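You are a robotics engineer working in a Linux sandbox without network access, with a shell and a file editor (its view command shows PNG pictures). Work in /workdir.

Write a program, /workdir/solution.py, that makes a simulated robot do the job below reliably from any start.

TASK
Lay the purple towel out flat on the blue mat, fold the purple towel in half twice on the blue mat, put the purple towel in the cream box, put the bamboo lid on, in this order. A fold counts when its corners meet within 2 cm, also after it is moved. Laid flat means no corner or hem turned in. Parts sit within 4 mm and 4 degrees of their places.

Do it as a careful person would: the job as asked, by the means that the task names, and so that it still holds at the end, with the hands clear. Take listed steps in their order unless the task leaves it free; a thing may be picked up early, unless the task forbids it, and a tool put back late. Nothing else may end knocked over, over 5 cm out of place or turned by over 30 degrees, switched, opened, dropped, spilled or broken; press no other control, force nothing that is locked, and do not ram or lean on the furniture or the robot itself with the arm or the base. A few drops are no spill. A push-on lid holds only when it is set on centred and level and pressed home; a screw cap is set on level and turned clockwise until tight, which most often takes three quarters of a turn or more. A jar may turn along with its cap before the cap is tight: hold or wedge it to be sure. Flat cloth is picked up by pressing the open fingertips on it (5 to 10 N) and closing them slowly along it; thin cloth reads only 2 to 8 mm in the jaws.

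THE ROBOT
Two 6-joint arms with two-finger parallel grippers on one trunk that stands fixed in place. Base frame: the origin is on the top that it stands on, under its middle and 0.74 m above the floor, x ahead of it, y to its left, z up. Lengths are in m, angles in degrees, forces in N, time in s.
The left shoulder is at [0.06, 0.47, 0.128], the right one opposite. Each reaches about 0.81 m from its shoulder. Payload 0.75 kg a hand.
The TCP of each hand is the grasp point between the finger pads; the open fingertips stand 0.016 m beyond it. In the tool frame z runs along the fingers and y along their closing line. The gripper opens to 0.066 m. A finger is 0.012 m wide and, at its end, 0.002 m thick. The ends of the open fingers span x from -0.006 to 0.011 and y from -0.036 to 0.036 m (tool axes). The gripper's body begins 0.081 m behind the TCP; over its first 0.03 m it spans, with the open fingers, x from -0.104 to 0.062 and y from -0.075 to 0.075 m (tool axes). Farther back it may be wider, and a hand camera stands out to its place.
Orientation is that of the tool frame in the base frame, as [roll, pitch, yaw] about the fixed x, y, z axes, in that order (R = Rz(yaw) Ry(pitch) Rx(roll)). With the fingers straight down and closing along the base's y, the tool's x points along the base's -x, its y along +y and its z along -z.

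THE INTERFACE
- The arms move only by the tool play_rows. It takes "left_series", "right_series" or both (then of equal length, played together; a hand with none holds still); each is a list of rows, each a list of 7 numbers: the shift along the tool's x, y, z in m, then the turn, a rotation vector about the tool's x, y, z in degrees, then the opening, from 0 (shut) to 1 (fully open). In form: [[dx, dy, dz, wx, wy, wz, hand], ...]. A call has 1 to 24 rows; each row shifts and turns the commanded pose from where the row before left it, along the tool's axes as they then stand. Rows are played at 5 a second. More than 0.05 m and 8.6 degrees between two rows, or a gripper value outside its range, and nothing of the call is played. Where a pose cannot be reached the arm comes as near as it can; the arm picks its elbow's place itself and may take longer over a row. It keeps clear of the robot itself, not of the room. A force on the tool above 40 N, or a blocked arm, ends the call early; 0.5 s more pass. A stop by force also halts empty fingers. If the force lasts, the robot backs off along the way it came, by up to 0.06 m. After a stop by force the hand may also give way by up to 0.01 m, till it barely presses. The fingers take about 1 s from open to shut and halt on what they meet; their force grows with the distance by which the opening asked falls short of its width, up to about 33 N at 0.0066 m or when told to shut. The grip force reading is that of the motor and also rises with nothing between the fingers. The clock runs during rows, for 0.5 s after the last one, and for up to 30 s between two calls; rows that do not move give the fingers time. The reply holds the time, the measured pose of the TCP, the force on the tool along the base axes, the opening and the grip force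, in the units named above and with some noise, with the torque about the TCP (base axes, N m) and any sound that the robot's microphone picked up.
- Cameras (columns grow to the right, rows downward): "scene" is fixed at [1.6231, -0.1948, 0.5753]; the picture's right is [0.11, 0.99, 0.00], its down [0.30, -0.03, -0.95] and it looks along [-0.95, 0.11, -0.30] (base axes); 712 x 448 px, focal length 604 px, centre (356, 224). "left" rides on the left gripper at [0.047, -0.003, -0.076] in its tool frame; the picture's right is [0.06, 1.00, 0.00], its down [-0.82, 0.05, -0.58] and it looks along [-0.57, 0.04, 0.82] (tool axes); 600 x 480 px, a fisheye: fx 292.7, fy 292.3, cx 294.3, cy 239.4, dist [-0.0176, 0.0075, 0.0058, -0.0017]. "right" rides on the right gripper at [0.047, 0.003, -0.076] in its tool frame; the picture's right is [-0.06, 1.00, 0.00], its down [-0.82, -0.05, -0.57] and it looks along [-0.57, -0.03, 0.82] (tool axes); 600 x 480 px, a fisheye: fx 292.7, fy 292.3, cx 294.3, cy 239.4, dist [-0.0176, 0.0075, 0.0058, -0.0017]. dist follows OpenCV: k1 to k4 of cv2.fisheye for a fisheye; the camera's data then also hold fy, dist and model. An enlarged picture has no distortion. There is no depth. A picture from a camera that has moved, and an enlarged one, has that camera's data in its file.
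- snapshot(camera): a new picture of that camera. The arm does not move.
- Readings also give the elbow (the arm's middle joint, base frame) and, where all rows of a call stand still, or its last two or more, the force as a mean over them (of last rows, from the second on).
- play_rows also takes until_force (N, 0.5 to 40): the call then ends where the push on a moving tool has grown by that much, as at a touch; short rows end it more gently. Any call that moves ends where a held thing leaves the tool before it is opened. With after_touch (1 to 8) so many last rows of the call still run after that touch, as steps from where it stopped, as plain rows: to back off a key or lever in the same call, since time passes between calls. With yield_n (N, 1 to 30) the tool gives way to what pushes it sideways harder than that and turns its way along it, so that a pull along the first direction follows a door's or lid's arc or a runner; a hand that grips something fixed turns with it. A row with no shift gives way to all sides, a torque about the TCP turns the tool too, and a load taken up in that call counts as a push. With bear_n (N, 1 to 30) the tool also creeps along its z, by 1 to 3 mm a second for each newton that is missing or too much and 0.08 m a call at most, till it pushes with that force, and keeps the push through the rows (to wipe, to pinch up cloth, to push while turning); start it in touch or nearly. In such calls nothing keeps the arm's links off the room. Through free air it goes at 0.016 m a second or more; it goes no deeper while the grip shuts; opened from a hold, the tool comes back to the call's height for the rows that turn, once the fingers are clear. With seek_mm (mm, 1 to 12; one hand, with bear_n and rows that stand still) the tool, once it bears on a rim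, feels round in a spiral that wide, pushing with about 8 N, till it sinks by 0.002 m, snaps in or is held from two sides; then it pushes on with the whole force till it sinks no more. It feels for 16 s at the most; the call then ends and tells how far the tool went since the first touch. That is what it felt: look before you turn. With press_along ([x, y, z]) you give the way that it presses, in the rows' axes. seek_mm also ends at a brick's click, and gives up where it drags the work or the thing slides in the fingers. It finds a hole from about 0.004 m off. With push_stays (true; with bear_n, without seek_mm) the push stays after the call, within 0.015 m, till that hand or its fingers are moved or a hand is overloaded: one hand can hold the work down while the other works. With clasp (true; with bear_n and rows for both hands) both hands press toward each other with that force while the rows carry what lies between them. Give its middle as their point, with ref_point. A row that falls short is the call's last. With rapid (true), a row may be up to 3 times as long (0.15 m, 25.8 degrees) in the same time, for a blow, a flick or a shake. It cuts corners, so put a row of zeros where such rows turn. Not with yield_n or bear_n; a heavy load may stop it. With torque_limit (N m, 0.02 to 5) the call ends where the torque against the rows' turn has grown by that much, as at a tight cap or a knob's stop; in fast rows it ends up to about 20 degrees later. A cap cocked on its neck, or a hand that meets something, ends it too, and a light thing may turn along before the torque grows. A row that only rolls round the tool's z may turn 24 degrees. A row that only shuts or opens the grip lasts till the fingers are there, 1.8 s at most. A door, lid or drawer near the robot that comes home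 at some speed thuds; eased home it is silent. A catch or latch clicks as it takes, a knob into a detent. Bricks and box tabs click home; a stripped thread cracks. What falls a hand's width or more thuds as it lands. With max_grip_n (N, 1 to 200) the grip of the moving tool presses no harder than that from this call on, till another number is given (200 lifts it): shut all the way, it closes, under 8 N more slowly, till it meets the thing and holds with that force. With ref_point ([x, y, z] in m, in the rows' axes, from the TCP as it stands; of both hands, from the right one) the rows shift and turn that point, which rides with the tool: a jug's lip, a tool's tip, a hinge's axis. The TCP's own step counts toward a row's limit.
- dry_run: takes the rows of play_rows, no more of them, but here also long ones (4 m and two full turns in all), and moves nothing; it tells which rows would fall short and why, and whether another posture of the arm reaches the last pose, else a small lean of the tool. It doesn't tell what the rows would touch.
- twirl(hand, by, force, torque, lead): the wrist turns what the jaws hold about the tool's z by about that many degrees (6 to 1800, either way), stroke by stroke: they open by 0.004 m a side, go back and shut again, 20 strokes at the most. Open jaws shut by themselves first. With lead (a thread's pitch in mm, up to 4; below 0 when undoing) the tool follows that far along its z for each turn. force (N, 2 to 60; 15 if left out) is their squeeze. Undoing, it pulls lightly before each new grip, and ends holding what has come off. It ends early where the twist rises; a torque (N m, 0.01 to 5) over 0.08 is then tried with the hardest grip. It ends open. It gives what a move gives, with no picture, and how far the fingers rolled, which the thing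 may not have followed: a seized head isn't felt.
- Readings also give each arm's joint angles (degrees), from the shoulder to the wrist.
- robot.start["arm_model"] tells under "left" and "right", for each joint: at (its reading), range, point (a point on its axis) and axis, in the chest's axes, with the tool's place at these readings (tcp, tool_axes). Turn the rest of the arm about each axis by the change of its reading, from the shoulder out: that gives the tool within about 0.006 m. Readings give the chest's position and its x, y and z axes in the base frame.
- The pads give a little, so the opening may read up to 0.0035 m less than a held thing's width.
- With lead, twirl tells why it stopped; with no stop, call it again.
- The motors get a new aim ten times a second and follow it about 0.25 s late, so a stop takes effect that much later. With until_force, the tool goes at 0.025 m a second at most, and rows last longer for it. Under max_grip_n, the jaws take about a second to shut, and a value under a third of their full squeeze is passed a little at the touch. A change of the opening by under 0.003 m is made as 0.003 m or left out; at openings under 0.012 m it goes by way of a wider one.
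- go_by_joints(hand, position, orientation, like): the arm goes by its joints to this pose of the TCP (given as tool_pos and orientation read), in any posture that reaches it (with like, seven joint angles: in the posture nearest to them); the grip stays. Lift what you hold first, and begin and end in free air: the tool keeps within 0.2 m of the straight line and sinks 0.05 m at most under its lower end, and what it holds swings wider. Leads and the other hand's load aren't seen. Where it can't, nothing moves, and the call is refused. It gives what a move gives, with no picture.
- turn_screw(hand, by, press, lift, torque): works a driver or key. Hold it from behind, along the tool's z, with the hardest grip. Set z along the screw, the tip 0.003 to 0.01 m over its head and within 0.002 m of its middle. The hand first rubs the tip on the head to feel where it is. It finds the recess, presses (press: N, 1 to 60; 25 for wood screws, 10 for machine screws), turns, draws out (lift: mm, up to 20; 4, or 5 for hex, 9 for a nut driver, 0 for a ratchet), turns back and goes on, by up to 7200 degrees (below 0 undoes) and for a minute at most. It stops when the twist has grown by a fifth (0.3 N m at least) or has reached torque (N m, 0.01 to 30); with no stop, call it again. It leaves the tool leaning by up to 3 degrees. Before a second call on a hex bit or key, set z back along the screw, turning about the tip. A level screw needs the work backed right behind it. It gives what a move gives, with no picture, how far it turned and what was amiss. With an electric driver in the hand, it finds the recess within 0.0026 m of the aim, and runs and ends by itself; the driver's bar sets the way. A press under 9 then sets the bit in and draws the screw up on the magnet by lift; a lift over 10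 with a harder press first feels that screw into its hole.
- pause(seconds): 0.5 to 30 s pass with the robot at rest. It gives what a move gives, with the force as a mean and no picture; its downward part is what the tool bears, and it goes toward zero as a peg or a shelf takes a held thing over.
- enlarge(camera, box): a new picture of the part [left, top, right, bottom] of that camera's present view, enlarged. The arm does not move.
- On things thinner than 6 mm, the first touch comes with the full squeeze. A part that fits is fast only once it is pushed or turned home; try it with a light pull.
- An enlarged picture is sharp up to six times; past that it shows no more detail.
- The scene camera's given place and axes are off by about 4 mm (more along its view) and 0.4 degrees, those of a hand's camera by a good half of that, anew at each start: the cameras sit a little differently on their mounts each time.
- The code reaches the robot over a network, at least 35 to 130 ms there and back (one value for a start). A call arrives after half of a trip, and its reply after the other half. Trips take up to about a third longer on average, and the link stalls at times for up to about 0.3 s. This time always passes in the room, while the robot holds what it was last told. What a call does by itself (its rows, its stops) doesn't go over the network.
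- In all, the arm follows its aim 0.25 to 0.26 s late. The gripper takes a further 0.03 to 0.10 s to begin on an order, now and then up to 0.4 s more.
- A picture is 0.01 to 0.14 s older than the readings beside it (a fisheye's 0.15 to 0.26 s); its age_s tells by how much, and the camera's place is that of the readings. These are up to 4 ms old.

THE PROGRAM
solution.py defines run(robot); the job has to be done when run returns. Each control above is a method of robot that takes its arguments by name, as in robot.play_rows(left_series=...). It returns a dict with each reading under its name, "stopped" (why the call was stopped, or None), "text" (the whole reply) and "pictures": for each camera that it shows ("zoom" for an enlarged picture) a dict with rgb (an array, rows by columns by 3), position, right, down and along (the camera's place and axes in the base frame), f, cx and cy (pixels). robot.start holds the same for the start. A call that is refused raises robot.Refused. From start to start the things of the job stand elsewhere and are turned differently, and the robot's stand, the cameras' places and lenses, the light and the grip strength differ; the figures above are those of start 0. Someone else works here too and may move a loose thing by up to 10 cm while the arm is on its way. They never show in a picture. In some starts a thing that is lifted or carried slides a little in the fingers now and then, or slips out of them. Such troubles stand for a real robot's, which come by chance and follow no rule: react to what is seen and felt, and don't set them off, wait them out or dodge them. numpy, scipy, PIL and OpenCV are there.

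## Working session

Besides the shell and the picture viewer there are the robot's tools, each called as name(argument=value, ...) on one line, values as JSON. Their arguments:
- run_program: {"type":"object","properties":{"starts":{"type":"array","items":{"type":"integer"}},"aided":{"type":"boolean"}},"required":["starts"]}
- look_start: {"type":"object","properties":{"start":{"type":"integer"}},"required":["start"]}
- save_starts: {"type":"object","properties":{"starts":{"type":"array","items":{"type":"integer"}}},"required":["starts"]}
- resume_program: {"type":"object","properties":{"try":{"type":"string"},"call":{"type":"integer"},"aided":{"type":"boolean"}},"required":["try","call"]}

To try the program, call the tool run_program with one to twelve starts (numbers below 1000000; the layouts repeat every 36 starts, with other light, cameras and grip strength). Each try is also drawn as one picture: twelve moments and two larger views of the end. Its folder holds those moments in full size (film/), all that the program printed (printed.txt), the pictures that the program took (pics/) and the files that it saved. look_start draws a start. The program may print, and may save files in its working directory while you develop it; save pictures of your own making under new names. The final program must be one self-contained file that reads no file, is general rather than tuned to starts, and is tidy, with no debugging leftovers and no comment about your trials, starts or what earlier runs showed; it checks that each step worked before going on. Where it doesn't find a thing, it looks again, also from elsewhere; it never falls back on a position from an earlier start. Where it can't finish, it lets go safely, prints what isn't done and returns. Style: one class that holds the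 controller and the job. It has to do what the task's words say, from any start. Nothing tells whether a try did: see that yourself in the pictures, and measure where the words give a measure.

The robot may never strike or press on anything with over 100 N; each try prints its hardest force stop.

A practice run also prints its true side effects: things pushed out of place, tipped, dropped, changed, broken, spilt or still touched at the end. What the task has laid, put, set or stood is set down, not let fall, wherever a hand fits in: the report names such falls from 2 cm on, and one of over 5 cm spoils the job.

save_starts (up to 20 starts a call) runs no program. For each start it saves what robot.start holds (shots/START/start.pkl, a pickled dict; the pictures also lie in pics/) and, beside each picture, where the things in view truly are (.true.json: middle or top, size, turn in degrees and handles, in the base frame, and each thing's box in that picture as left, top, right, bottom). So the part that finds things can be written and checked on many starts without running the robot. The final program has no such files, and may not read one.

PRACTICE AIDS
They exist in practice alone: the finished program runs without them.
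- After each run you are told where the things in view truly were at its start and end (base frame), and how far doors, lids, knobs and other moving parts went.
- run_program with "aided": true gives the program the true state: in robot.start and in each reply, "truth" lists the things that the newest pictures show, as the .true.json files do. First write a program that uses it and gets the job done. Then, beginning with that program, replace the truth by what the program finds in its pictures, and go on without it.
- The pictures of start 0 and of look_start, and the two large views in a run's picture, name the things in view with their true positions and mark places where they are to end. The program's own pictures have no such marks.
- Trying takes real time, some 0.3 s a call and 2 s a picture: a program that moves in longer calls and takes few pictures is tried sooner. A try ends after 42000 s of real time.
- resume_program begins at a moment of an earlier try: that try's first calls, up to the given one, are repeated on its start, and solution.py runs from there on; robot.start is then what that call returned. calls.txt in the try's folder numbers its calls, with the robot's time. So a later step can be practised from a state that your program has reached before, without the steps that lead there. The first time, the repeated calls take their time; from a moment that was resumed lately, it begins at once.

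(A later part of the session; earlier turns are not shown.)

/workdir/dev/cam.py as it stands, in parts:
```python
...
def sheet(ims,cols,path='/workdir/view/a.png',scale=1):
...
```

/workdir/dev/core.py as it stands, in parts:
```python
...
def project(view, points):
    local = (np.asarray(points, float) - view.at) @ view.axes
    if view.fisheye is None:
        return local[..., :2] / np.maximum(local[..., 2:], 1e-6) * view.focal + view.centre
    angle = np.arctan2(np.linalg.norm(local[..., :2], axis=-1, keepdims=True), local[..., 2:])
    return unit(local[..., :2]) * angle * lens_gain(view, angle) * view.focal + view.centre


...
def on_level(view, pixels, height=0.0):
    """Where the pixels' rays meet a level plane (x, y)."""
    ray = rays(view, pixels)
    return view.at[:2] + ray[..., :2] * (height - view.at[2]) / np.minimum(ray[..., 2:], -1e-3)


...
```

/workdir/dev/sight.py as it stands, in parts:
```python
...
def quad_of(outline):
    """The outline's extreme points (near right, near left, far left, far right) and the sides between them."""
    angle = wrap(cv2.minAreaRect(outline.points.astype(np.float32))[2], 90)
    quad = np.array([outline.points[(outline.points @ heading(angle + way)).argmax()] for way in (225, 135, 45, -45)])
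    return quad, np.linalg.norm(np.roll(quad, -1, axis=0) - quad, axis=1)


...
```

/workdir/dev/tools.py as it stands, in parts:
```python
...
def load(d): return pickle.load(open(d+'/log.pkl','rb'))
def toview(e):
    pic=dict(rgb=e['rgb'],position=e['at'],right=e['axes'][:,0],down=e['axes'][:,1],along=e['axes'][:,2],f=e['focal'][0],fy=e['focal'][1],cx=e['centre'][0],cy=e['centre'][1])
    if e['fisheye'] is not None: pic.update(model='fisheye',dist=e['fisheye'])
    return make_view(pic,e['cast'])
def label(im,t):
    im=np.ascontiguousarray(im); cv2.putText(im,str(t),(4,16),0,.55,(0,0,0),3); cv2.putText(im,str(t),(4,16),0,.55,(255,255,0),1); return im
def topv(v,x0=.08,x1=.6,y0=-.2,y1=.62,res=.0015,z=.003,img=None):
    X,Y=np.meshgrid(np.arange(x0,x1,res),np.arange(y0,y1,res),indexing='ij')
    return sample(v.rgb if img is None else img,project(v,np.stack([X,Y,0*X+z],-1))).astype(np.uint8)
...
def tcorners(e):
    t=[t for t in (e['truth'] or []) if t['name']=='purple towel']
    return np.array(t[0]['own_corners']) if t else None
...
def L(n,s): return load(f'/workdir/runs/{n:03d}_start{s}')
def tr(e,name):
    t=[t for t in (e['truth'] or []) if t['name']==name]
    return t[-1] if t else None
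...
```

```bash
cd /workdir; awk '/STEP put_lid_on/{p=1} p' runs/065_start45/log.txt | cut -c1-260 | grep -v "^      lid $" | head -150
```

```text
STEP put_lid_on at #201 t279.4 v60
STEP find_box at #201 t279.4 v60
    #202 t283.5 w8 n14 |r [0.3576, -0.1969, 0.3126] [-178.0, 0.0, -178.2] F[-0.5, -2.2, -4.8] o0.066 g0.1 
    #204 look right v60 True [ 3.6 -3.2  2.3] [1.  1.2 2.2] th [-0.5, 0.2, -0.6, 1.6, 0.5, -2.1] [5.0, -4.0, 1.0] pose [ 0.361 -0.2    0.299  4.06  -1.035 -1.018] cpu 0.2
      fit [0.3692, -0.1949, 0.0558] [3.32, 0.27, -0.18] [0.81, 1.0, 0.53, 1.0]
      fit [0.3729, -0.1966, 0.0542] [3.43, 0.09, -0.19] [1.0, 1.0, 1.0, 1.0]
    #205 scene v61
  BOX [0.3729, -0.1966, 0.0542, 3.4268, 0.0873, -0.1901] lid None [('cream box', {'centre': [0.368, -0.194, 0.028], 'yaw': 93.0, 'tilt': 0}), ('bamboo lid', {'centre': [0.324, -0.425, 0.017], 'yaw': 90.0, 'tilt': 0})]
    #206 t287.8 w5 n7 |r [0.3647, -0.1918, 0.1309] [-179.9, 2.1, -177.7] F[0.4, 1.3, 2.3] o0.066 g0.0 
    #208 look right v62 True [ 4.4 -2.2  2.3] [1.  1.1 1.3] th [-0.5, 0.2, -0.6, 1.6, 0.5, -2.1] [5.0, -4.0, 1.0] pose [ 0.369 -0.194  0.117  3.548  0.992  0.972] cpu 0.1
      fit [0.3714, -0.1947, 0.0541] [3.25, -0.14, -0.28] [0.0, 1.0, 0.5, 0.59]
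      fit [0.3724, -0.1962, 0.055] [3.25, -0.08, -0.31] [0.0, 1.0, 0.5, 0.62]
    #209 t291.8 w7 n10 |r [0.3086, -0.4255, 0.2698] [-178.0, -0.9, 177.6] F[-0.6, 0.7, -5.4] o0.066 g0.0 
    #211 look right v63 False [ 4.6 -0.9  2.8] [1.5 0.5 1.9] th [-0.5, 0.2, -0.6, 1.6, 0.5, -2.1] [5.0, -4.0, 1.0] pose [ 0.313 -0.427  0.257 -0.484 -1.322 -0.464] cpu 0.0
      fit [0.3301, -0.4278, 0.013] [-0.36, 0.38, 0.07] [1.0, 1.0, 1.0, 1.0]
STEP grip_knob at #211 t292.9 v64
      lid ([0.368, -0.194, 0.028], 93.0, 0) ([0.324, -0.425, 0.017], 90.0, 0)
    #212 t295.6 w7 n7 |r [0.3243, -0.4268, 0.0895] [-178.9, 2.0, 178.9] F[1.7, 0.3, 3.5] o0.066 g0.1 
    #214 look right v64 False [ 6.1 -1.5  2.5] [1.3 0.4 0.9] th [-0.5, 0.2, -0.6, 1.6, 0.5, -2.1] [5.0, -4.0, 1.0] pose [ 0.331 -0.428  0.076 -0.209  1.503  0.143] cpu 0.0
      fit [0.3298, -0.4283, 0.0128] [-0.53, 0.3, 0.01] [0.0, 1.0, 0.53, 0.62]
      lid ([0.368, -0.194, 0.028], 93.0, 0) ([0.386, -0.425, 0.017], 90.0, 0)
    #215 t297.7 w3 n2 |r [0.3213, -0.4266, 0.0355] [-178.9, 1.0, 178.9] F[1.5, -0.2, 2.6] o0.066 g0.0 
      lid ([0.368, -0.194, 0.028], 93.0, 0) ([0.411, -0.424, 0.017], 90.0, 0)
    #216 t299.3 w4 n1 |r [0.3206, -0.4267, 0.0333] [-178.8, 0.6, 179.0] F[0.0, -0.6, 1.3] o0.0 g25.6 
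      lid ([0.368, -0.194, 0.028], 93.0, 0) ([0.411, -0.424, 0.017], 90.0, 0)
    #217 t300.8 w3 n1 |r [0.3204, -0.4263, 0.0329] [-179.0, 0.5, 179.1] F[3.1, 0.1, 0.9] o0.066 g0.0 
      lid ([0.368, -0.194, 0.028], 93.0, 0) ([0.411, -0.424, 0.017], 90.0, 0)
    #218 t301.8 w3 n2 |r [0.3182, -0.427, 0.0758] [-178.6, -0.4, 178.9] F[0.5, 0.7, -4.1] o0.066 g0.1 
SETBACK in grip_knob: the fingers missed the knob
  BOX [0.3724, -0.1962, 0.055, 3.2534, -0.0783, -0.3064] lid None [('cream box', {'centre': [0.368, -0.194, 0.028], 'yaw': 93.0, 'tilt': 0}), ('bamboo lid', {'centre': [0.411, -0.424, 0.017], 'yaw': 90.0, 'tilt': 0})]
SETBACK in put_lid_on: the fingers missed the knob
  BOX [0.3724, -0.1962, 0.055, 3.2534, -0.0783, -0.3064] lid None [('cream box', {'centre': [0.368, -0.194, 0.028], 'yaw': 93.0, 'tilt': 0}), ('bamboo lid', {'centre': [0.411, -0.424, 0.017], 'yaw': 90.0, 'tilt': 0})]
PRINT Trying again: the fingers missed the knob.
STEP recover at #218 t301.8 v65
      lid ([0.368, -0.194, 0.028], 93.0, 0) ([0.411, -0.424, 0.017], 90.0, 0)
    #219 t303.8 w5 n7 |r [0.2804, -0.3608, 0.2536] [-178.3, 0.3, -162.7] F[0.0, -0.6, -4.6] o0.066 g0.0 
STEP put_lid_on at #219 t303.8 v65
STEP find_box at #219 t303.8 v65
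      lid ([0.368, -0.194, 0.028], 93.0, 0) ([0.411, -0.424, 0.017], 90.0, 0)
    #220 t305.8 w4 n7 |r [0.3478, -0.1947, 0.3321] [-179.6, 1.9, -178.5] F[-6.9, -6.8, -8.2] o0.066 g0.0 
    #222 look right v65 True [ 3.4 -3.2  2.1] [0.9 1.1 2.3] th [-0.4, 0.2, -0.6, 1.6, 0.5, -2.1] [5.0, -4.0, 1.0] pose [ 0.35  -0.197  0.318  3.791  0.825  0.282] cpu 0.1
      fit [0.3733, -0.1957, 0.0503] [3.55, -0.36, 0.14] [0.47, 1.0, 0.72, 1.0]
      fit [0.3731, -0.1966, 0.0542] [3.43, -0.34, 0.1] [1.0, 1.0, 1.0, 1.0]
    #223 scene v66
  BOX [0.3731, -0.1966, 0.0542, 3.4279, -0.3421, 0.1015] lid None [('cream box', {'centre': [0.368, -0.194, 0.028], 'yaw': 93.0, 'tilt': 0}), ('bamboo lid', {'centre': [0.411, -0.424, 0.017], 'yaw': 90.0, 'tilt': 0})]
      lid ([0.368, -0.194, 0.028], 93.0, 0) ([0.411, -0.424, 0.017], 90.0, 0)
    #224 t310.0 w6 n8 |r [0.366, -0.1916, 0.1254] [-179.4, 1.7, -177.8] F[0.4, 1.7, 2.2] o0.066 g0.0 
    #226 look right v67 True [ 4.4 -2.1  2.2] [1.  1.1 1.2] th [-0.4, 0.2, -0.6, 1.6, 0.5, -2.1] [5.0, -4.0, 0.0] pose [ 0.371 -0.194  0.111  3.426  0.619  0.45 ] cpu 0.1
      fit [0.3712, -0.1947, 0.0544] [3.29, -0.06, -0.25] [0.0, 1.0, 0.5, 0.59]
      fit [0.3723, -0.1962, 0.0552] [3.27, 0.0, -0.32] [0.0, 1.0, 0.5, 0.59]
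      lid ([0.368, -0.194, 0.028], 93.0, 0) ([0.411, -0.424, 0.017], 90.0, 0)
    #227 t313.8 w8 n10 |r [0.3075, -0.4246, 0.2701] [-177.8, -0.8, 178.2] F[0.5, 0.0, -3.1] o0.066 g0.0 
    #229 look right v68 False [ 4.4 -0.9  2.7] [1.5 0.5 1.9] th [-0.4, 0.2, -0.6, 1.6, 0.5, -2.1] [5.0, -4.0, 0.0] pose [ 0.312 -0.426  0.257  0.11  -1.312 -0.688] cpu 0.0
      lid ([0.368, -0.194, 0.028], 93.0, 0) ([0.411, -0.424, 0.017], 90.0, 0)
    #230 t317.1 w6 n5 |r [0.391, -0.423, 0.2852] [-178.6, 1.0, 178.1] F[-7.2, -0.2, -5.8] o0.066 g0.0 
    #232 look right v69 False [ 4.6 -1.5  2.5] [1.5 0.4 2. ] th [-0.4, 0.2, -0.6, 1.6, 0.5, -2.1] [5.0, -4.0, 0.0] pose [ 0.396 -0.424  0.272  0.031  0.691  0.052] cpu 0.0
      fit [0.4174, -0.4262, 0.0135] [-0.28, 0.3, 0.05] [1.0, 1.0, 1.0, 1.0]
STEP grip_knob at #232 t318.2 v70
      lid ([0.368, -0.194, 0.028], 93.0, 0) ([0.411, -0.424, 0.017], 90.0, 0)
    #233 t321.0 w8 n8 |r [0.4111, -0.4236, 0.0881] [-178.9, 1.1, 178.4] F[0.8, -0.4, 2.3] o0.066 g0.0 
    #235 look right v70 False [ 6.1 -2.   2.2] [1.3 0.3 1. ] th [-0.4, 0.2, -0.6, 1.6, 0.5, -2.1] [5.0, -4.0, 0.0] pose [ 0.417 -0.426  0.074 -0.639  0.744  0.198] cpu 0.0
      fit [0.418, -0.4267, 0.0128] [-0.28, -0.05, 0.16] [0.0, 1.0, 0.53, 0.75]
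      lid ([0.368, -0.194, 0.028], 93.0, 0) ([0.411, -0.424, 0.017], 90.0, 0)
    #236 t323.2 w3 n2 |r [0.4105, -0.4236, 0.0358] [-178.9, 0.7, 178.6] F[1.6, 0.5, 2.9] o0.066 g0.0 
      lid ([0.368, -0.194, 0.028], 93.0, 0) ([0.411, -0.423, 0.017], 90.0, 0)
    #237 t324.6 w5 n1 |r [0.411, -0.4236, 0.034] [-178.9, 0.7, 179.1] F[2.5, 0.9, 2.9] o0.0231 g32.6 
  BOX [0.3723, -0.1962, 0.0552, 3.2717, 0.004, -0.3192] lid None [('cream box', {'centre': [0.368, -0.194, 0.028], 'yaw': 93.0, 'tilt': 0}), ('bamboo lid', {'centre': [0.411, -0.423, 0.017], 'yaw': 90.0, 'tilt': 0})]
      lid ([0.368, -0.194, 0.028], 93.0, 0) ([0.365, -0.199, 0.097], 93.0, 0)
    #238 t326.9 w11 n9 |r [0.3661, -0.1999, 0.1124] [-179.0, 0.1, -177.6] F[-6.0, -5.3, -2.7] o0.0231 g32.7 
    #240 look right v71 False [ 4.5 -2.   2.2] [1.  1.1 1.2] th [-0.4, 0.2, -0.6, 1.6, 0.5, -2.1] [5.0, -4.0, 0.0] pose [ 0.371 -0.201  0.099  3.607 -1.035  0.025] cpu 0.0
      fit [0.3721, -0.2013, 0.0922] [3.18, -0.1, -0.04] [0.0, 0.5, 0.38, 0.53]
    #241 scene v72
  MOVED? False [([0.368, -0.194, 0.028], 93.0)]
      lid ([0.368, -0.194, 0.028], 93.0, 0) ([0.371, -0.194, 0.086], 93.0, 0)
    #242 t329.4 w5 n1 |r [0.3716, -0.195, 0.1013] [-179.2, 0.4, -177.8] F[1.5, -1.4, 1.1] o0.0231 g33.0 
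      lid ([0.368, -0.194, 0.028], 93.0, 0) ([0.366, -0.192, 0.08], 94.0, 0)
    #243 t330.1 w3 n1 |r [0.3673, -0.1927, 0.0949] [-178.7, 0.2, -177.3] F[1.0, -0.6, 1.6] o0.0231 g32.7 
STEP work_in at #243 t330.1 v73
      lid ([0.369, -0.193, 0.028], 94.0, 0) ([0.37, -0.189, 0.069], 94.0, 2)
    #244 t335.3 w39 n23 |r [0.3704, -0.1904, 0.081] [-179.1, 0.7, -177.4] F[6.9, 5.8, 4.7] o0.0225 g33.1 
      lid ([0.369, -0.193, 0.028], 94.0, 0) ([0.37, -0.189, 0.069], 94.0, 2)
    #245 t337.1 w7 n1 |r [0.3704, -0.1901, 0.081] [-179.2, 0.7, -177.4] F[0.4, 0.6, 1.2] o0.0393 g0.1 
      lid ([0.369, -0.193, 0.028], 94.0, 0) ([0.37, -0.189, 0.069], 94.0, 2)
    #246 t337.9 w2 n1 |r [0.3667, -0.1943, 0.1045] [-177.8, -0.7, -177.5] F[0.9, -0.2, -4.3] o0.0393 g0.1 
  BOX [0.3723, -0.1962, 0.0552, 3.2717, 0.004, -0.3192] lid [0.418, -0.4267, 0.0128, -0.275, -0.047, 0.1604] [('cream box', {'centre': [0.369, -0.193, 0.028], 'yaw': 94.0, 'tilt': 0}), ('bamboo lid', {'centre': [0.37, -0.189, 0.069], 'yaw': 94.0, 'tilt': 2})]
      lid ([0.369, -0.193, 0.028], 94.0, 0) ([0.37, -0.189, 0.069], 94.0, 2)
    #247 t339.1 w3 n1 |r [0.3669, -0.194, 0.1196] [-178.8, 0.8, -177.4] F[-0.2, 0.0, -3.8] o0.066 g0.1 
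    #249 look right v73 False [ 4.4 -2.1  2.2] [1.  1.1 1.2] th [-0.4, 0.2, -0.6, 1.6, 0.5, -2.1] [5.0, -4.0, 0.0] pose [ 0.371 -0.196  0.106  3.824 -0.251 -0.06 ] cpu 0.0
      fit [0.3744, -0.1921, 0.0642] [3.67, -0.07, 2.31] [0.0, 1.0, 0.47, 0.66]
STEP grip_knob at #249 t340.2 v74
      lid ([0.369, -0.193, 0.028], 94.0, 0) ([0.37, -0.189, 0.069], 94.0, 2)
    #250 t341.5 w3 n3 |r [0.3686, -0.1885, 0.133] [179.0, 1.3, -177.7] F[0.1, 1.6, -3.1] o0.066 g0.1 
    #252 look right v74 False [ 4.4 -2.1  2.4] [1.  1.  1.3] th [-0.4, 0.2, -0.6, 1.6, 0.5, -2.1] [5.0, -4.0, 0.0] pose [ 0.373 -0.19   0.12   3.592  0.179  2.168] cpu 0.0
      fit [0.3742, -0.1919, 0.0643] [3.68, -0.03, 2.19] [0.0, 1.0, 0.5, 0.62]
      lid ([0.369, -0.193, 0.028], 94.0, 0) ([0.37, -0.189, 0.069], 94.0, 2)
    #253 t343.6 w3 n2 |r [0.3719, -0.1873, 0.0983] [177.7, 2.5, -177.6] F[0.4, 1.8, 2.6] o0.066 g0.1 
      lid ([0.369, -0.193, 0.028], 94.0, 0) ([0.37, -0.189, 0.069], 94.0, 2)
    #254 t344.4 w2 n1 |r [0.3694, -0.1908, 0.0854] [178.7, 1.2, -177.5] F[0.8, 0.7, 3.4] o0.066 g0.1 
      lid ([0.369, -0.193, 0.028], 94.0, 0) ([0.37, -0.19, 0.069], 94.0, 2)
    #255 t345.8 w5 n1 |r [0.3695, -0.1916, 0.0838] [178.6, 0.8, -177.4] F[-2.6, -0.1, 3.6] o0.0231 g33.4 
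  BOX [0.3723, -0.1962, 0.0552, 3.2717, 0.004, -0.3192] lid [0.418, -0.4267, 0.0128, -0.275, -0.047, 0.1604] [('cream box', {'centre': [0.369, -0.193, 0.028], 'yaw': 94.0, 'tilt': 0}), ('bamboo lid', {'centre': [0.37, -0.19, 0.069], 'yaw': 94.0, 'tilt': 2})]
STEP work_in at #255 t345.8 v75
      lid ([0.373, -0.197, 0.028], 94.0, 0) ([0.375, -0.197, 0.065], 94.0, 0)
    #256 t350.9 w41 n23 |r [0.3744, -0.1985, 0.0766] [178.5, 1.1, -177.4] F[5.6, 5.7, 5.2] o0.0222 g33.3 
      lid ([0.379, -0.204, 0.028], 94.0, 0) ([0.377, -0.204, 0.065], 94.0, 0)
    #257 t356.1 w47 n23 |r [0.3767, -0.2052, 0.0751] [179.0, 1.3, -177.5] F[6.2, 3.5, 3.5] o0.0219 g32.6 
SETBACK in work_in: the lid does not find its seat
  BOX [0.3723, -0.1962, 0.0552, 3.2717, 0.004, -0.3192] lid [0.418, -0.4267, 0.0128, -0.275, -0.047, 0.1604] [('cream box', {'centre': [0.379, -0.204, 0.028], 'yaw': 94.0, 'tilt': 0}), ('bamboo lid', {'centre': [0.377, -0.204, 0.065], 'yaw': 94.0, 'tilt': 0})]
SETBACK in put_lid_on: the lid does not find its seat
  BOX [0.3723, -0.1962, 0.0552, 3.2717, 0.004, -0.3192] lid [0.418, -0.4267, 0.0128, -0.275, -0.047, 0.1604] [('cream box', {'centre': [0.379, -0.204, 0.028], 'yaw': 94.0, 'tilt': 0}), ('bamboo lid', {'centre': [0.377, -0.204, 0.065], 'yaw': 94.0, 'tilt': 0})]
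PRINT Trying again: the lid does not find its seat.
STEP recover at #257 t356.1 v75
STEP put_lid_back at #257 t356.1 v75
      lid ([0.374, -0.206, 0.028], 94.0, 0) ([0.41, -0.421, 0.045], 90.0, 2)
    #258 t358.8 w16 n10 |r [0.4077, -0.4214, 0.0566] [-178.5, -0.4, 178.7] F[1.0, -0.2, 0.9] o0.0216 g33.5 
      lid ([0.374, -0.206, 0.028], 94.0, 0) ([0.413, -0.423, 0.025], 90.0, 3)
    #259 t359.6 w3 n1 |r [0.4105, -0.4236, 0.0364] [-178.9, 0.4, 179.2] F[1.4, 1.6, 0.9] o0.0216 g32.9 
      lid ([0.374, -0.206, 0.028], 94.0, 0) ([0.414, -0.423, 0.017], 90.0, 0)
    #260 t360.7 w4 n1 |r [0.4105, -0.423, 0.0358] [-179.3, 0.3, 179.3] F[-0.9, 0.2, 1.5] o0.0396 g0.0 
      lid ([0.374, -0.206, 0.028], 94.0, 0) ([0.414, -0.423, 0.017], 90.0, 0)
    #261 t361.7 w3 n2 |r [0.4059, -0.4247, 0.0757] [-179.0, -1.0, 179.3] F[-0.1, 0.2, -4.0] o0.0396 g0.0 
      lid ([0.374, -0.206, 0.028], 94.0, 0) ([0.414, -0.423, 0.017], 90.0, 0)
    #262 t363.9 w6 n8 |r [0.28, -0.3589, 0.253] [-178.0, 0.4, -162.1] F[0.3, -0.8, -4.8] o0.0657 g0.0 
STEP put_lid_on at #262 t363.9 v75
STEP find_box at #262 t363.9 v75
      lid ([0.374, -0.206, 0.028], 94.0, 0) ([0.414, -0.423, 0.017], 90.0, 0)
    #263 t365.8 w5 n7 |r [0.3496, -0.1957, 0.3309] [-179.5, 2.0, -178.9] F[-5.9, -8.0, -7.6] o0.0657 g0.0 
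    #265 look right v75 True [ 3.3 -3.2  2.1] [0.9 1.1 2.3] th [-0.4, 0.2, -0.6, 1.6, 0.5, -2.1] [5.0, -4.0, 0.0] pose [ 0.353 -0.199  0.317  3.38   0.931  0.477] cpu 0.1
      fit [0.3802, -0.2083, 0.0482] [3.68, -0.15, -0.02] [0.75, 1.0, 0.94, 1.0]
      fit [0.3792, -0.2085, 0.0537] [3.76, -0.16, -0.06] [0.97, 1.0, 1.0, 1.0]
    #266 scene v76
  BOX [0.3792, -0.2085, 0.0537, 3.7586, -0.1618, -0.0616] lid [0.418, -0.4267, 0.0128, -0.275, -0.047, 0.1604] [('cream box', {'centre': [0.374, -0.206, 0.028], 'yaw': 94.0, 'tilt': 0}), ('bamboo lid', {'centre': [0.414, -0.423, 0.017], 'yaw': 90.0, 'tilt': 0}
      lid ([0.374, -0.206, 0.028], 94.0, 0) ([0.414, -0.423, 0.017], 90.0, 0)
    #267 t369.9 w7 n8 |r [0.3709, -0.2056, 0.1255] [-179.3, 1.8, -177.3] F[-0.1, 2.1, 3.0] o0.0657 g0.0 
    #269 look right v77 True [ 4.4 -2.   2.1] [1.  1.1 1.2] th [-0.4, 0.1, -0.6, 1.5, 0.6, -2.1] [5.0, -4.0, 0.0] pose [ 0.375 -0.208  0.111  3.911  0.769  0.395] cpu 0.1
      fit [0.3786, -0.2064, 0.0543] [3.5, -0.45, -0.44] [0.0, 1.0, 0.5, 0.59]
      fit [0.3791, -0.2081, 0.0552] [3.68, -0.2, -0.27] [0.0, 1.0, 0.5, 0.59]
      lid ([0.374, -0.206, 0.028], 94.0, 0) ([0.414, -0.423, 0.017], 90.0, 0)
    #270 t373.6 w7 n9 |r [0.3979, -0.4224, 0.2714] [-177.9, -1.4, 177.7] F[-1.6, 1.2, -4.3] o0.0657 g0.1 
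    #272 look right v78 False [ 4.5 -1.4  2.3] [1.6 0.4 1.9] th [-0.4, 0.1, -0.6, 1.5, 0.6, -2.1] [5.0, -4.0, 0.0] pose [ 0.402 -0.424  0.258 -0.361 -1.849 -0.544] cpu 0.0
      fit [0.4199, -0.4249, 0.0134] [0.42, 0.31, 0.01] [1.0, 1.0, 1.0, 1.0]
STEP grip_knob at #272 t374.6 v79
      lid ([0.374, -0.206, 0.028], 94.0, 0) ([0.414, -0.423, 0.017], 90.0, 0)
    #273 t377.4 w8 n7 |r [0.4144, -0.4246, 0.0925] [-178.6, 2.1, 179.4] F[0.3, 0.2, 2.6] o0.0657 g0.0 
    #275 look right v79 False [ 6.  -2.   2.1] [1.3 0.3 1. ] th [-0.4, 0.1, -0.6, 1.5, 0.6, -2.1] [5.0, -4.0, 0.0] pose [ 0.421 -0.427  0.078  0.347  1.855 -0.117] cpu 0.0
      fit [0.4194, -0.4254, 0.0133] [0.35, 0.24, 0.07] [0.0, 1.0, 0.56, 0.69]
      lid ([0.374, -0.206, 0.028], 94.0, 0) ([0.414, -0.423, 0.017], 90.0, 0)
    #276 t379.7 w4 n2 |r [0.4126, -0.4224, 0.0367] [-179.2, 0.7, 179.8] F[0.7, 0.9, 4.3] o0.0657 g0.1 
      lid ([0.374, -0.206, 0.028], 94.0, 0) ([0.413, -0.422, 0.018], 90.0, 0)
    #277 t381.1 w5 n1 |r [0.4116, -0.4227, 0.0349] [-179.1, 0.4, 179.8] F[-1.4, -0.1, 0.3] o0.0231 g32.2 
```

```bash
cd /workdir/dev; cat > t_ib.py <<'EOF'
exec(open('/workdir/dev/tools.py').read())
ims=[]
for a in sys.argv[1:]:
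    n,s=map(int,a.split('/')); V,C=L(n,s); N=pickle.load(open(f'/workdir/runs/{n:03d}_start{s}/notes.pkl','rb'))
    for kind,call,nv,towel,arg in N:
        if kind!='meet' or arg[1]!=2: continue
        e=V[nv]; v=toview(e); q=quad_of(towel)[0]; c=q.mean(0); inbox=arg[0]['right']==3
        top=topv(toview(V[nv-2] if inbox else V[nv-1]),c[0]-.13,c[0]+.13,c[1]-.13,c[1]+.13,.00065,.022)
        k=q[arg[0]['right']]; near=topv(v,k[0]-.08,k[0]+.08,k[1]-.08,k[1]+.08,.0004,.022)
        P=tcorners(e); t=next(t for t in (tr(x,'blue mat') for x in V) if t); off=V[-1]['mat'][:2]-np.array(t['top'][:2])
        near=np.ascontiguousarray(near)
        if P is not None:
            for i,p in enumerate(P[np.argsort(P[:,2])]):
                w=on_level(v,project(v,np.r_[p[:2]+off,p[2]]),.022); cv2.circle(near,(int((w[1]-k[1]+.08)/.0004),int((w[0]-k[0]+.08)/.0004)),3,[(255,0,0),(255,160,0),(0,200,0),(0,255,255)][i],-1)
        ims+=[label(cv2.resize(top,(400,400)),f'{a} #{call}'),cv2.resize(near,(400,400))]
sheet(ims,4)
EOF
python t_ib.py 65/44 65/45 65/46
```

```text
(no output)
```

View /workdir/view/a.png

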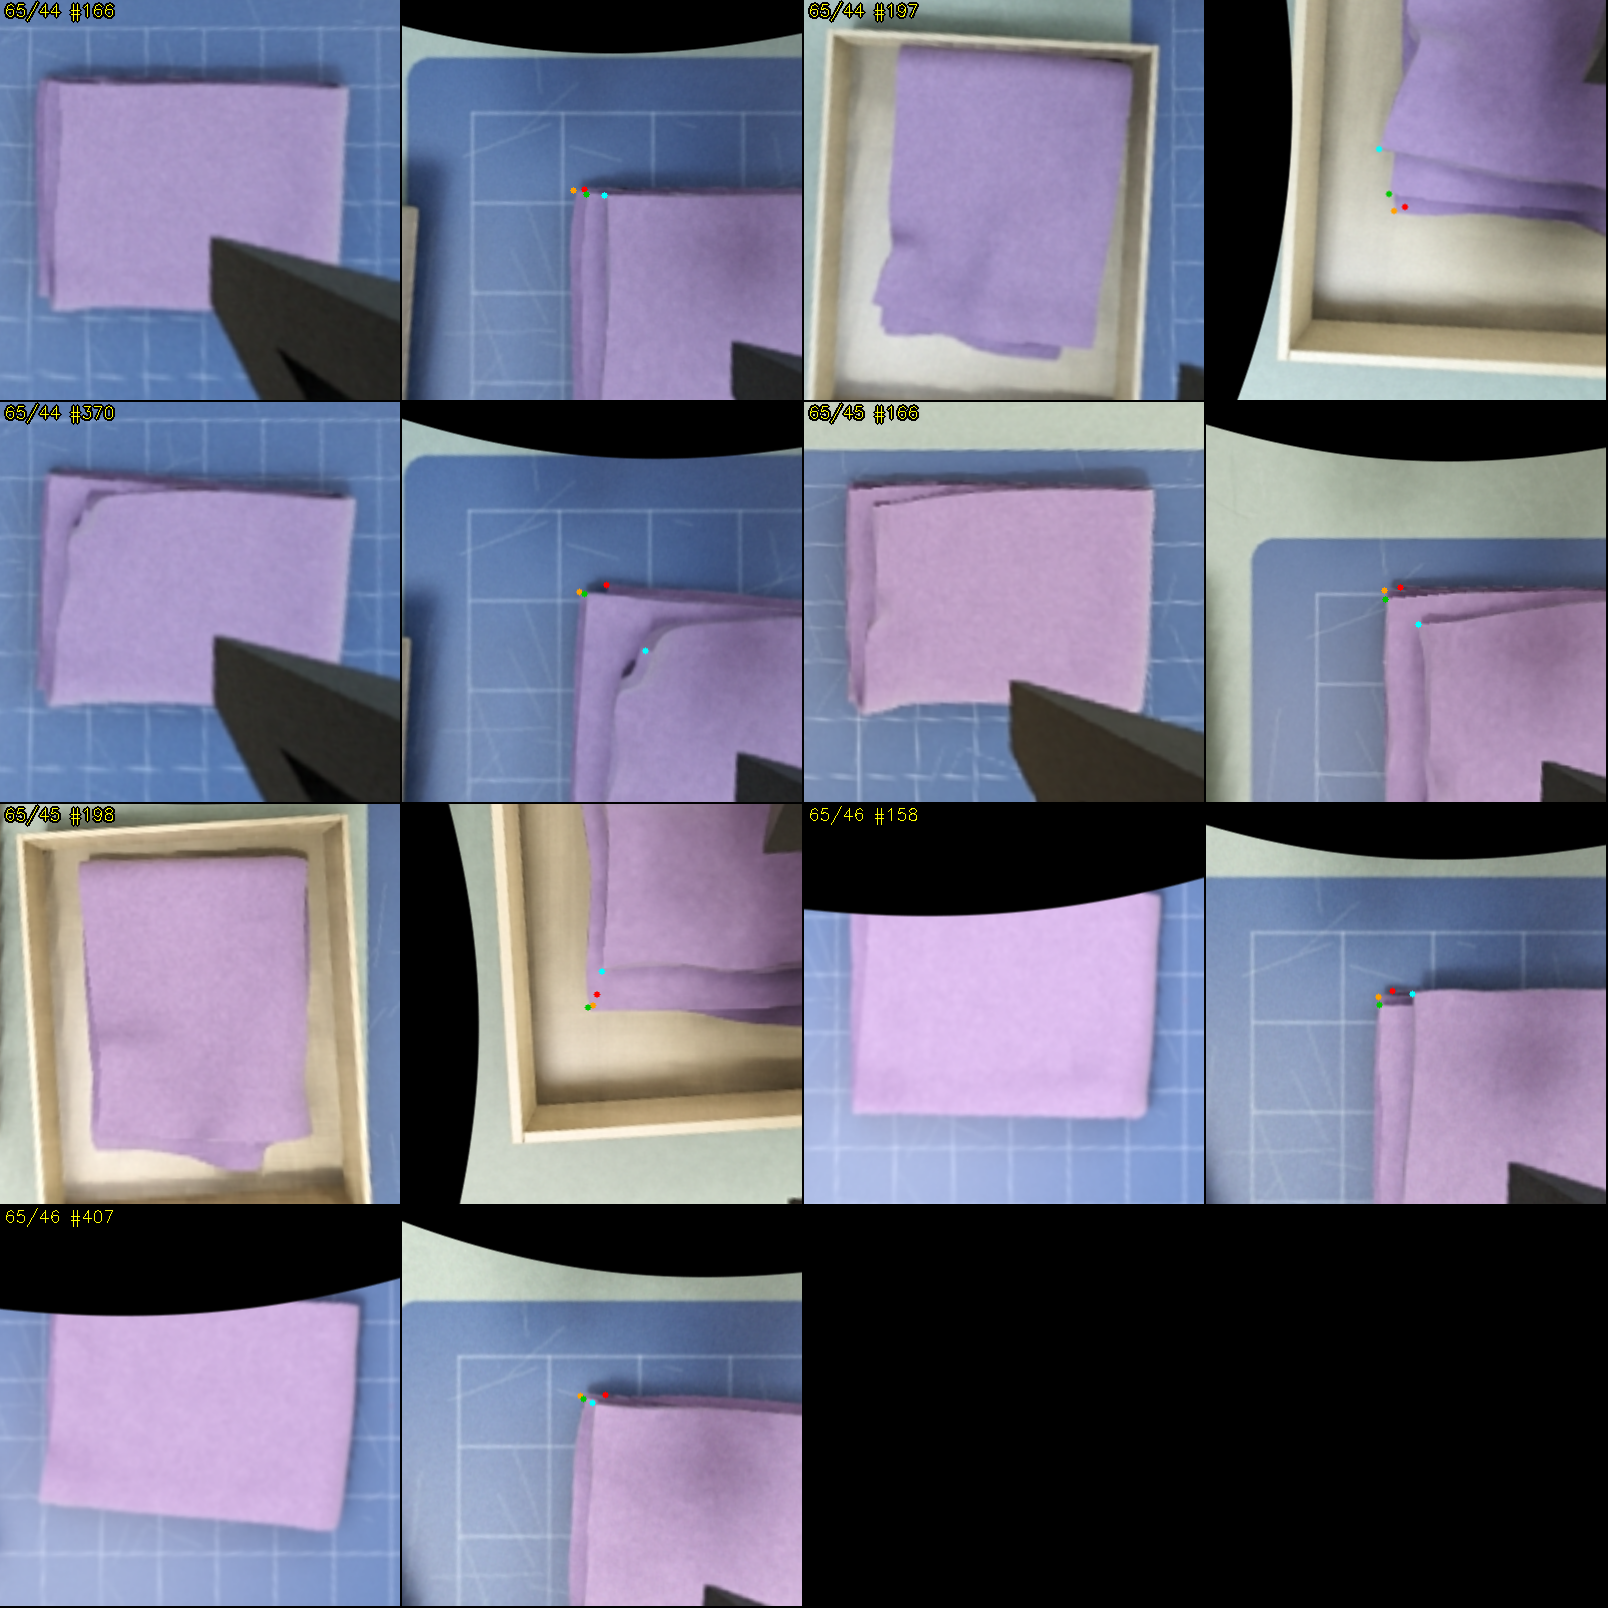

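```bash
cd /workdir; for r in 047 048 049 050 052 054 055 056 057 058 060 061 062 063 064 066; do echo "== $r"; grep -h VARIANT runs/${r}_*/printed.txt | cut -c1-400; grep -hE "^(start|end|up) " runs/${r}_*/printed.txt | cut -c1-200; done; cat dev/x_nudge.py; ls runs/065_start44/states runs/065_start46/states | tr '\n' ' '
```

```text
== 047
end tip [271.0, -26.0, 60.0] o0.0395 F[-1.4, 5.0, -1.2] bottom [203.0, -45.0, 10.0] rel [[2, -3, 5], [1, 16, 9], [5, 26, 12]]
== 048
end tip [276.0, -24.0, 69.0] o0.0395 F[-0.2, 1.4, -4.7] bottom [201.0, -38.0, 10.0] rel [[2, -3, 5], [2, 16, 9], [5, 25, 13]]
== 049
end tip [274.0, -34.0, 70.0] o0.0395 F[-2.8, 7.3, -2.1] bottom [199.0, -28.0, 6.0] rel [[2, -4, 5], [1, -15, 11], [5, -5, 16]]
== 050
end tip [276.0, -39.0, 73.0] o0.0393 F[-1.2, 5.6, -1.6] bottom [198.0, -38.0, 8.0] rel [[3, -3, 5], [4, 0, 11], [7, 8, 15]]
== 052
== 054
start tip [248 -59 122] F [0.2, 0.1, 2.9] bottom [218 -34 4] rel [[-1 -6 6] [7 -11 12] [16 6 21]] mid [293 56 11] spread 21
end tip [287 -249 316] F [-5.5, -5.3, -6.7] bottom [388 -349 9] rel [[-15 -1 5] [-7 4 9] [-23 9 21]] mid [309 -255 18] spread 25
== 055
VARIANT {}
start o65.8 tip [231 -97 324] bottom-tip [-63 -13 -320] rel(out,side,z) [[6 -1 6] [11 7 12] [-6 16 21]] mid [293 56 11] top 0.029 spread 21
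up o55.0 tip [369 -278 83] bottom-tip [-40 10 -72] rel(out,side,z) [[3 -16 -3] [14 -64 -3] [16 -73 5]] mid [329 -265 26] top 0.064 spread 74
end o65.9 tip [282 -246 311] bottom-tip [-132 13 -300] rel(out,side,z) [[3 -16 -3] [14 -64 -3] [16 -73 5]] mid [329 -265 26] top 0.064 spread 74
== 056
VARIANT {}
start o65.8 tip [231 -97 324] bottom-tip [-63 -13 -320] rel(out,side,z) [[6 -1 6] [11 7 12] [-6 16 21]] mid [293 56 11] top 0.029 spread 21
up o54.7 tip [369 -277 86] bottom-tip [146 -78 -78] rel(out,side,z) [[13 -6 11] [20 10 12] [0 4 21]] mid [314 -250 17] top 0.038 spread 22
end o65.8 tip [282 -246 311] bottom-tip [53 -77 -303] rel(out,side,z) [[13 -6 11] [20 10 12] [0 4 21]] mid [314 -250 17] top 0.038 spread 22
== 057
VARIANT {}
start o65.8 tip [231 -97 324] bottom-tip [63 13 -320] rel(out,side,z) [[-6 1 6] [-11 -7 12] [6 -16 21]] mid [293 56 11] top 0.029 spread 21
up o65.8 tip [343 -276 63] bottom-tip [79 55 -55] rel(out,side,z) [[-46 -6 -1] [-58 -4 0] [-106 1 0]] mid [301 -248 26] top 0.056 spread 106
end o65.8 tip [281 -247 315] bottom-tip [10 63 -307] rel(out,side,z) [[-46 -6 -1] [-58 -4 0] [-106 1 0]] mid [301 -248 26] top 0.057 spread 106
== 058
VARIANT {}
start o65.8 tip [231 -97 324] bottom-tip [63 13 -320] rel(out,side,z) [[-6 1 6] [-11 -7 12] [6 -16 21]] mid [293 56 11] top 0.029 spread 21
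up o65.9 tip [355 -283 63] bottom-tip [-35 46 -55] rel(out,side,z) [[4 7 8] [-4 0 10] [10 -2 28]] mid [308 -248 19] top 0.043 spread 14
end o65.9 tip [280 -244 314] bottom-tip [-118 58 -306] rel(out,side,z) [[4 7 8] [-4 0 10] [10 -2 28]] mid [308 -248 19] top 0.043 spread 14
== 060
VARIANT {'side': 0.035, 'mid': 0.018}
start o65.8 tip [237 -110 120] bottom-tip [22 24 -117] rel(out,side,z) [[-8 1 6] [-15 7 10] [-6 -2 21]] mid [283 0 12] top 0.032 spread 17
up o66.0 tip [387 -287 65] bottom-tip [-33 26 -57] rel(out,side,z) [[1 1 6] [-4 11 9] [8 11 16]] mid [314 -285 18] top 0.036 spread 14
end o66.0 tip [309 -291 312] bottom-tip [-108 45 -304] rel(out,side,z) [[1 1 6] [-4 11 9] [8 11 16]] mid [314 -285 18] top 0.036 spread 14
== 061
VARIANT {'f': 2}
start o65.8 tip [237 -110 121] bottom-tip [22 24 -118] rel(out,side,z) [[-8 1 6] [-15 7 10] [-6 -2 21]] mid [283 0 12] top 0.032 spread 17
up o65.5 tip [391 -297 66] bottom-tip [-23 27 -57] rel(out,side,z) [[-7 -1 2] [-13 5 4] [-4 9 22]] mid [321 -285 20] top 0.042 spread 14
end o65.5 tip [309 -291 312] bottom-tip [-102 45 -303] rel(out,side,z) [[-7 0 2] [-13 6 4] [-4 10 23]] mid [321 -285 20] top 0.042 spread 15
== 062
VARIANT {'side': 0.025, 'mid': 0.025, 'rot': -12, 'f': 4}
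start o65.8 tip [237 -110 121] bottom-tip [22 24 -118] rel(out,side,z) [[-8 1 6] [-15 7 10] [-6 -2 21]] mid [283 0 12] top 0.032 spread 17
up o66.0 tip [388 -306 62] bottom-tip [-27 12 -54] rel(out,side,z) [[-7 -2 1] [-11 7 4] [3 13 24]] mid [318 -286 20] top 0.043 spread 18
end o66.0 tip [307 -293 311] bottom-tip [-106 33 -303] rel(out,side,z) [[-7 -2 1] [-11 7 4] [3 13 24]] mid [318 -286 20] top 0.043 spread 18
== 063
VARIANT {}
start o65.8 tip [237 -110 121] bottom-tip [22 24 -118] rel(out,side,z) [[-8 1 6] [-15 7 10] [-6 -2 21]] mid [283 0 12] top 0.032 spread 17
up o65.5 tip [388 -294 65] bottom-tip [-13 34 -57] rel(out,side,z) [[-5 3 3] [-17 10 0] [-11 13 18]] mid [325 -285 20] top 0.044 spread 20
end o65.5 tip [309 -291 312] bottom-tip [-88 61 -304] rel(out,side,z) [[-5 3 3] [-17 10 0] [-11 13 18]] mid [325 -285 20] top 0.044 spread 20
== 064
VARIANT {'laying': [[-0.025, 0.068], [-0.036, 0.05], [-0.038, 0.022]]}
start o65.8 tip [237 -110 121] bottom-tip [22 24 -118] rel(out,side,z) [[-8 1 6] [-15 7 10] [-6 -2 21]] mid [283 0 12] top 0.032 spread 17
up o65.8 tip [394 -292 66] bottom-tip [-10 36 -58] rel(out,side,z) [[-5 2 3] [-13 8 2] [-6 10 20]] mid [321 -286 20] top 0.043 spread 16
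end o65.8 tip [309 -290 311] bottom-tip [-90 63 -303] rel(out,side,z) [[-5 2 3] [-13 8 2] [-6 10 20]] mid [321 -286 20] top 0.043 spread 16
== 066
VARIANT {}
start o65.8 tip [237 -110 121] bottom-tip [22 24 -118] rel(in,side,z) [[-8 1 6] [-15 7 10] [-6 -2 21]] mid [283 0 12] top 0.032 spread 17
up o65.8 tip [393 -315 64] bottom-tip [1 3 -56] rel(in,side,z) [[-9 9 0] [-22 20 0] [-14 17 18]] mid [316 -276 19] top 0.04 spread 30
end o65.8 tip [307 -291 312] bottom-tip [-74 52 -304] rel(in,side,z) [[-9 9 0] [-22 20 0] [-14 17 18]] mid [316 -276 19] top 0.04 spread 30

def experiment(j):
    global CAP
    CAP = 2000
    st, a = pickle.load(open('/workdir/runs/059_start42/states/162_put_in_box.pkl', 'rb')); vars(j).update(st); j.mat_doubt = np.zeros((6, 6))
    j.box_seen = j.picture('scene'); towel = a[0]
    ORD = []; f = lambda a: str((np.asarray(a) * 1000).round().astype(int).tolist()).replace(', ', ' ')
    def true():
        c = np.array(j.robot.known['purple towel']['own_corners'])
        if not ORD: ORD.extend(np.argsort(c[:, 2]))
        return c[ORD]
    def report(tag):
        c = true()
        print(tag, 'tip', f(j.pose('right')[:3]), 'F', j.reading['right_contact_force'], 'bottom', f(c[0]), 'rel', f(c[1:] - c[0]), 'mid', f(j.robot.known['purple towel']['centre']), 'spread', round(1000 * np.linalg.norm(c[:, None, :2] - c[:, :2], axis=-1).max()))
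    def drag(spot, way, top, yaw, force, tag):
        j.travel({'right': posture('right', spot, top + 0.025, yaw)}, 0)
        j.settle({'right': posture('right', spot, top + 0.004, yaw)}); report(tag + ' over')
        j.play({'right': [[*j.pose('right'), 0]] * 4}, bear_n=force); report(tag + ' pressed')
        here = j.pose('right')
        j.play({'right': [[*(here + [*share * way, 0, 0, 0, 0]), 0] for share in (0.2, 0.4, 0.6, 0.8, 1, 1)]}, bear_n=force); report(tag + ' drawn')
        j.move({'right': [j.pose('right') + [0, 0, 0.03, 0, 0, 0]]}); report(tag + ' up')
    exec(open('/workdir/dev/x_body.py').read(), globals() | locals())
runs/065_start44/states: 0_find_mat.pkl 107_survey.pkl 112_fold_across.pkl 133_survey.pkl 142_fold_along.pkl 160_survey.pkl 169_find_box.pkl 169_put_in_box.pkl 173_scoop.pkl 190_release_stack.pkl 193_find_box.pkl 19_hang_by_tip.pkl 19_spread.pkl 200_recover.pkl 203_survey.pkl 207_shake_out.pkl 207_spread.pkl 215_survey.pkl 221_hang_by_tip.pkl 221_spread.pkl 234_take_tail.pkl 244_lay_by_diagonal.pkl 251_survey.pkl 256_hang_by_tip.pkl 256_spread.pkl 267_take_tail.pkl 285_lay_by_diagonal.pkl 292_survey.pkl 297_lay_out.pkl 297_spread.pkl 30_take_tail.pkl 311_survey.pkl 316_fold_across.pkl 336_survey.pkl 345_fold_along.pkl 364_survey.pkl 373_shake_out.pkl 373_spread.pkl 381_survey.pkl 387_hang_by_tip.pkl 387_spread.pkl 400_take_tail.pkl 411_lay_by_diagonal.pkl 418_survey.pkl 41_lay_by_diagonal.pkl 423_lay_out.pkl 423_spread.pkl 48_survey.pkl 53_lay_out.pkl 53_spread.pkl 5_find_box.pkl 67_survey.pkl 72_lay_out.pkl 72_spread.pkl 88_survey.pkl 93_lay_out.pkl 93_spread.pkl 9_make_room.pkl 9_survey.pkl  runs/065_start46/states: 0_find_mat.pkl 120_survey.pkl 129_fold_along.pkl 12_make_room.pkl 148_survey.pkl 15_find_box.pkl 162_find_box.pkl 162_put_in_box.pkl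 166_scoop.pkl 184_release_stack.pkl 187_find_box.pkl 191_recover.pkl 194_survey.pkl 19_survey.pkl 201_shake_out.pkl 201_spread.pkl 209_survey.pkl 215_hang_by_tip.pkl 215_spread.pkl 231_recover.pkl 234_survey.pkl 239_shake_out.pkl 239_spread.pkl 23_hang_by_tip.pkl 23_spread.pkl 243_recover.pkl 246_survey.pkl 251_hang_by_tip.pkl 251_spread.pkl 266_take_tail.pkl 279_lay_by_diagonal.pkl 286_survey.pkl 291_lay_out.pkl 291_spread.pkl 307_survey.pkl 312_lay_out.pkl 312_spread.pkl 326_survey.pkl 331_lay_out.pkl 331_spread.pkl 345_survey.pkl 34_take_tail.pkl 350_fold_across.pkl 370_survey.pkl 379_fold_along.pkl 397_survey.pkl 411_find_box.pkl 411_put_in_box.pkl 415_scoop.pkl 44_lay_by_diagonal.pkl 51_survey.pkl 56_lay_out.pkl 56_spread.pkl 5_find_box.pkl 72_survey.pkl 77_lay_out.pkl 77_spread.pkl 93_survey.pkl 98_fold_across.pkl 
```

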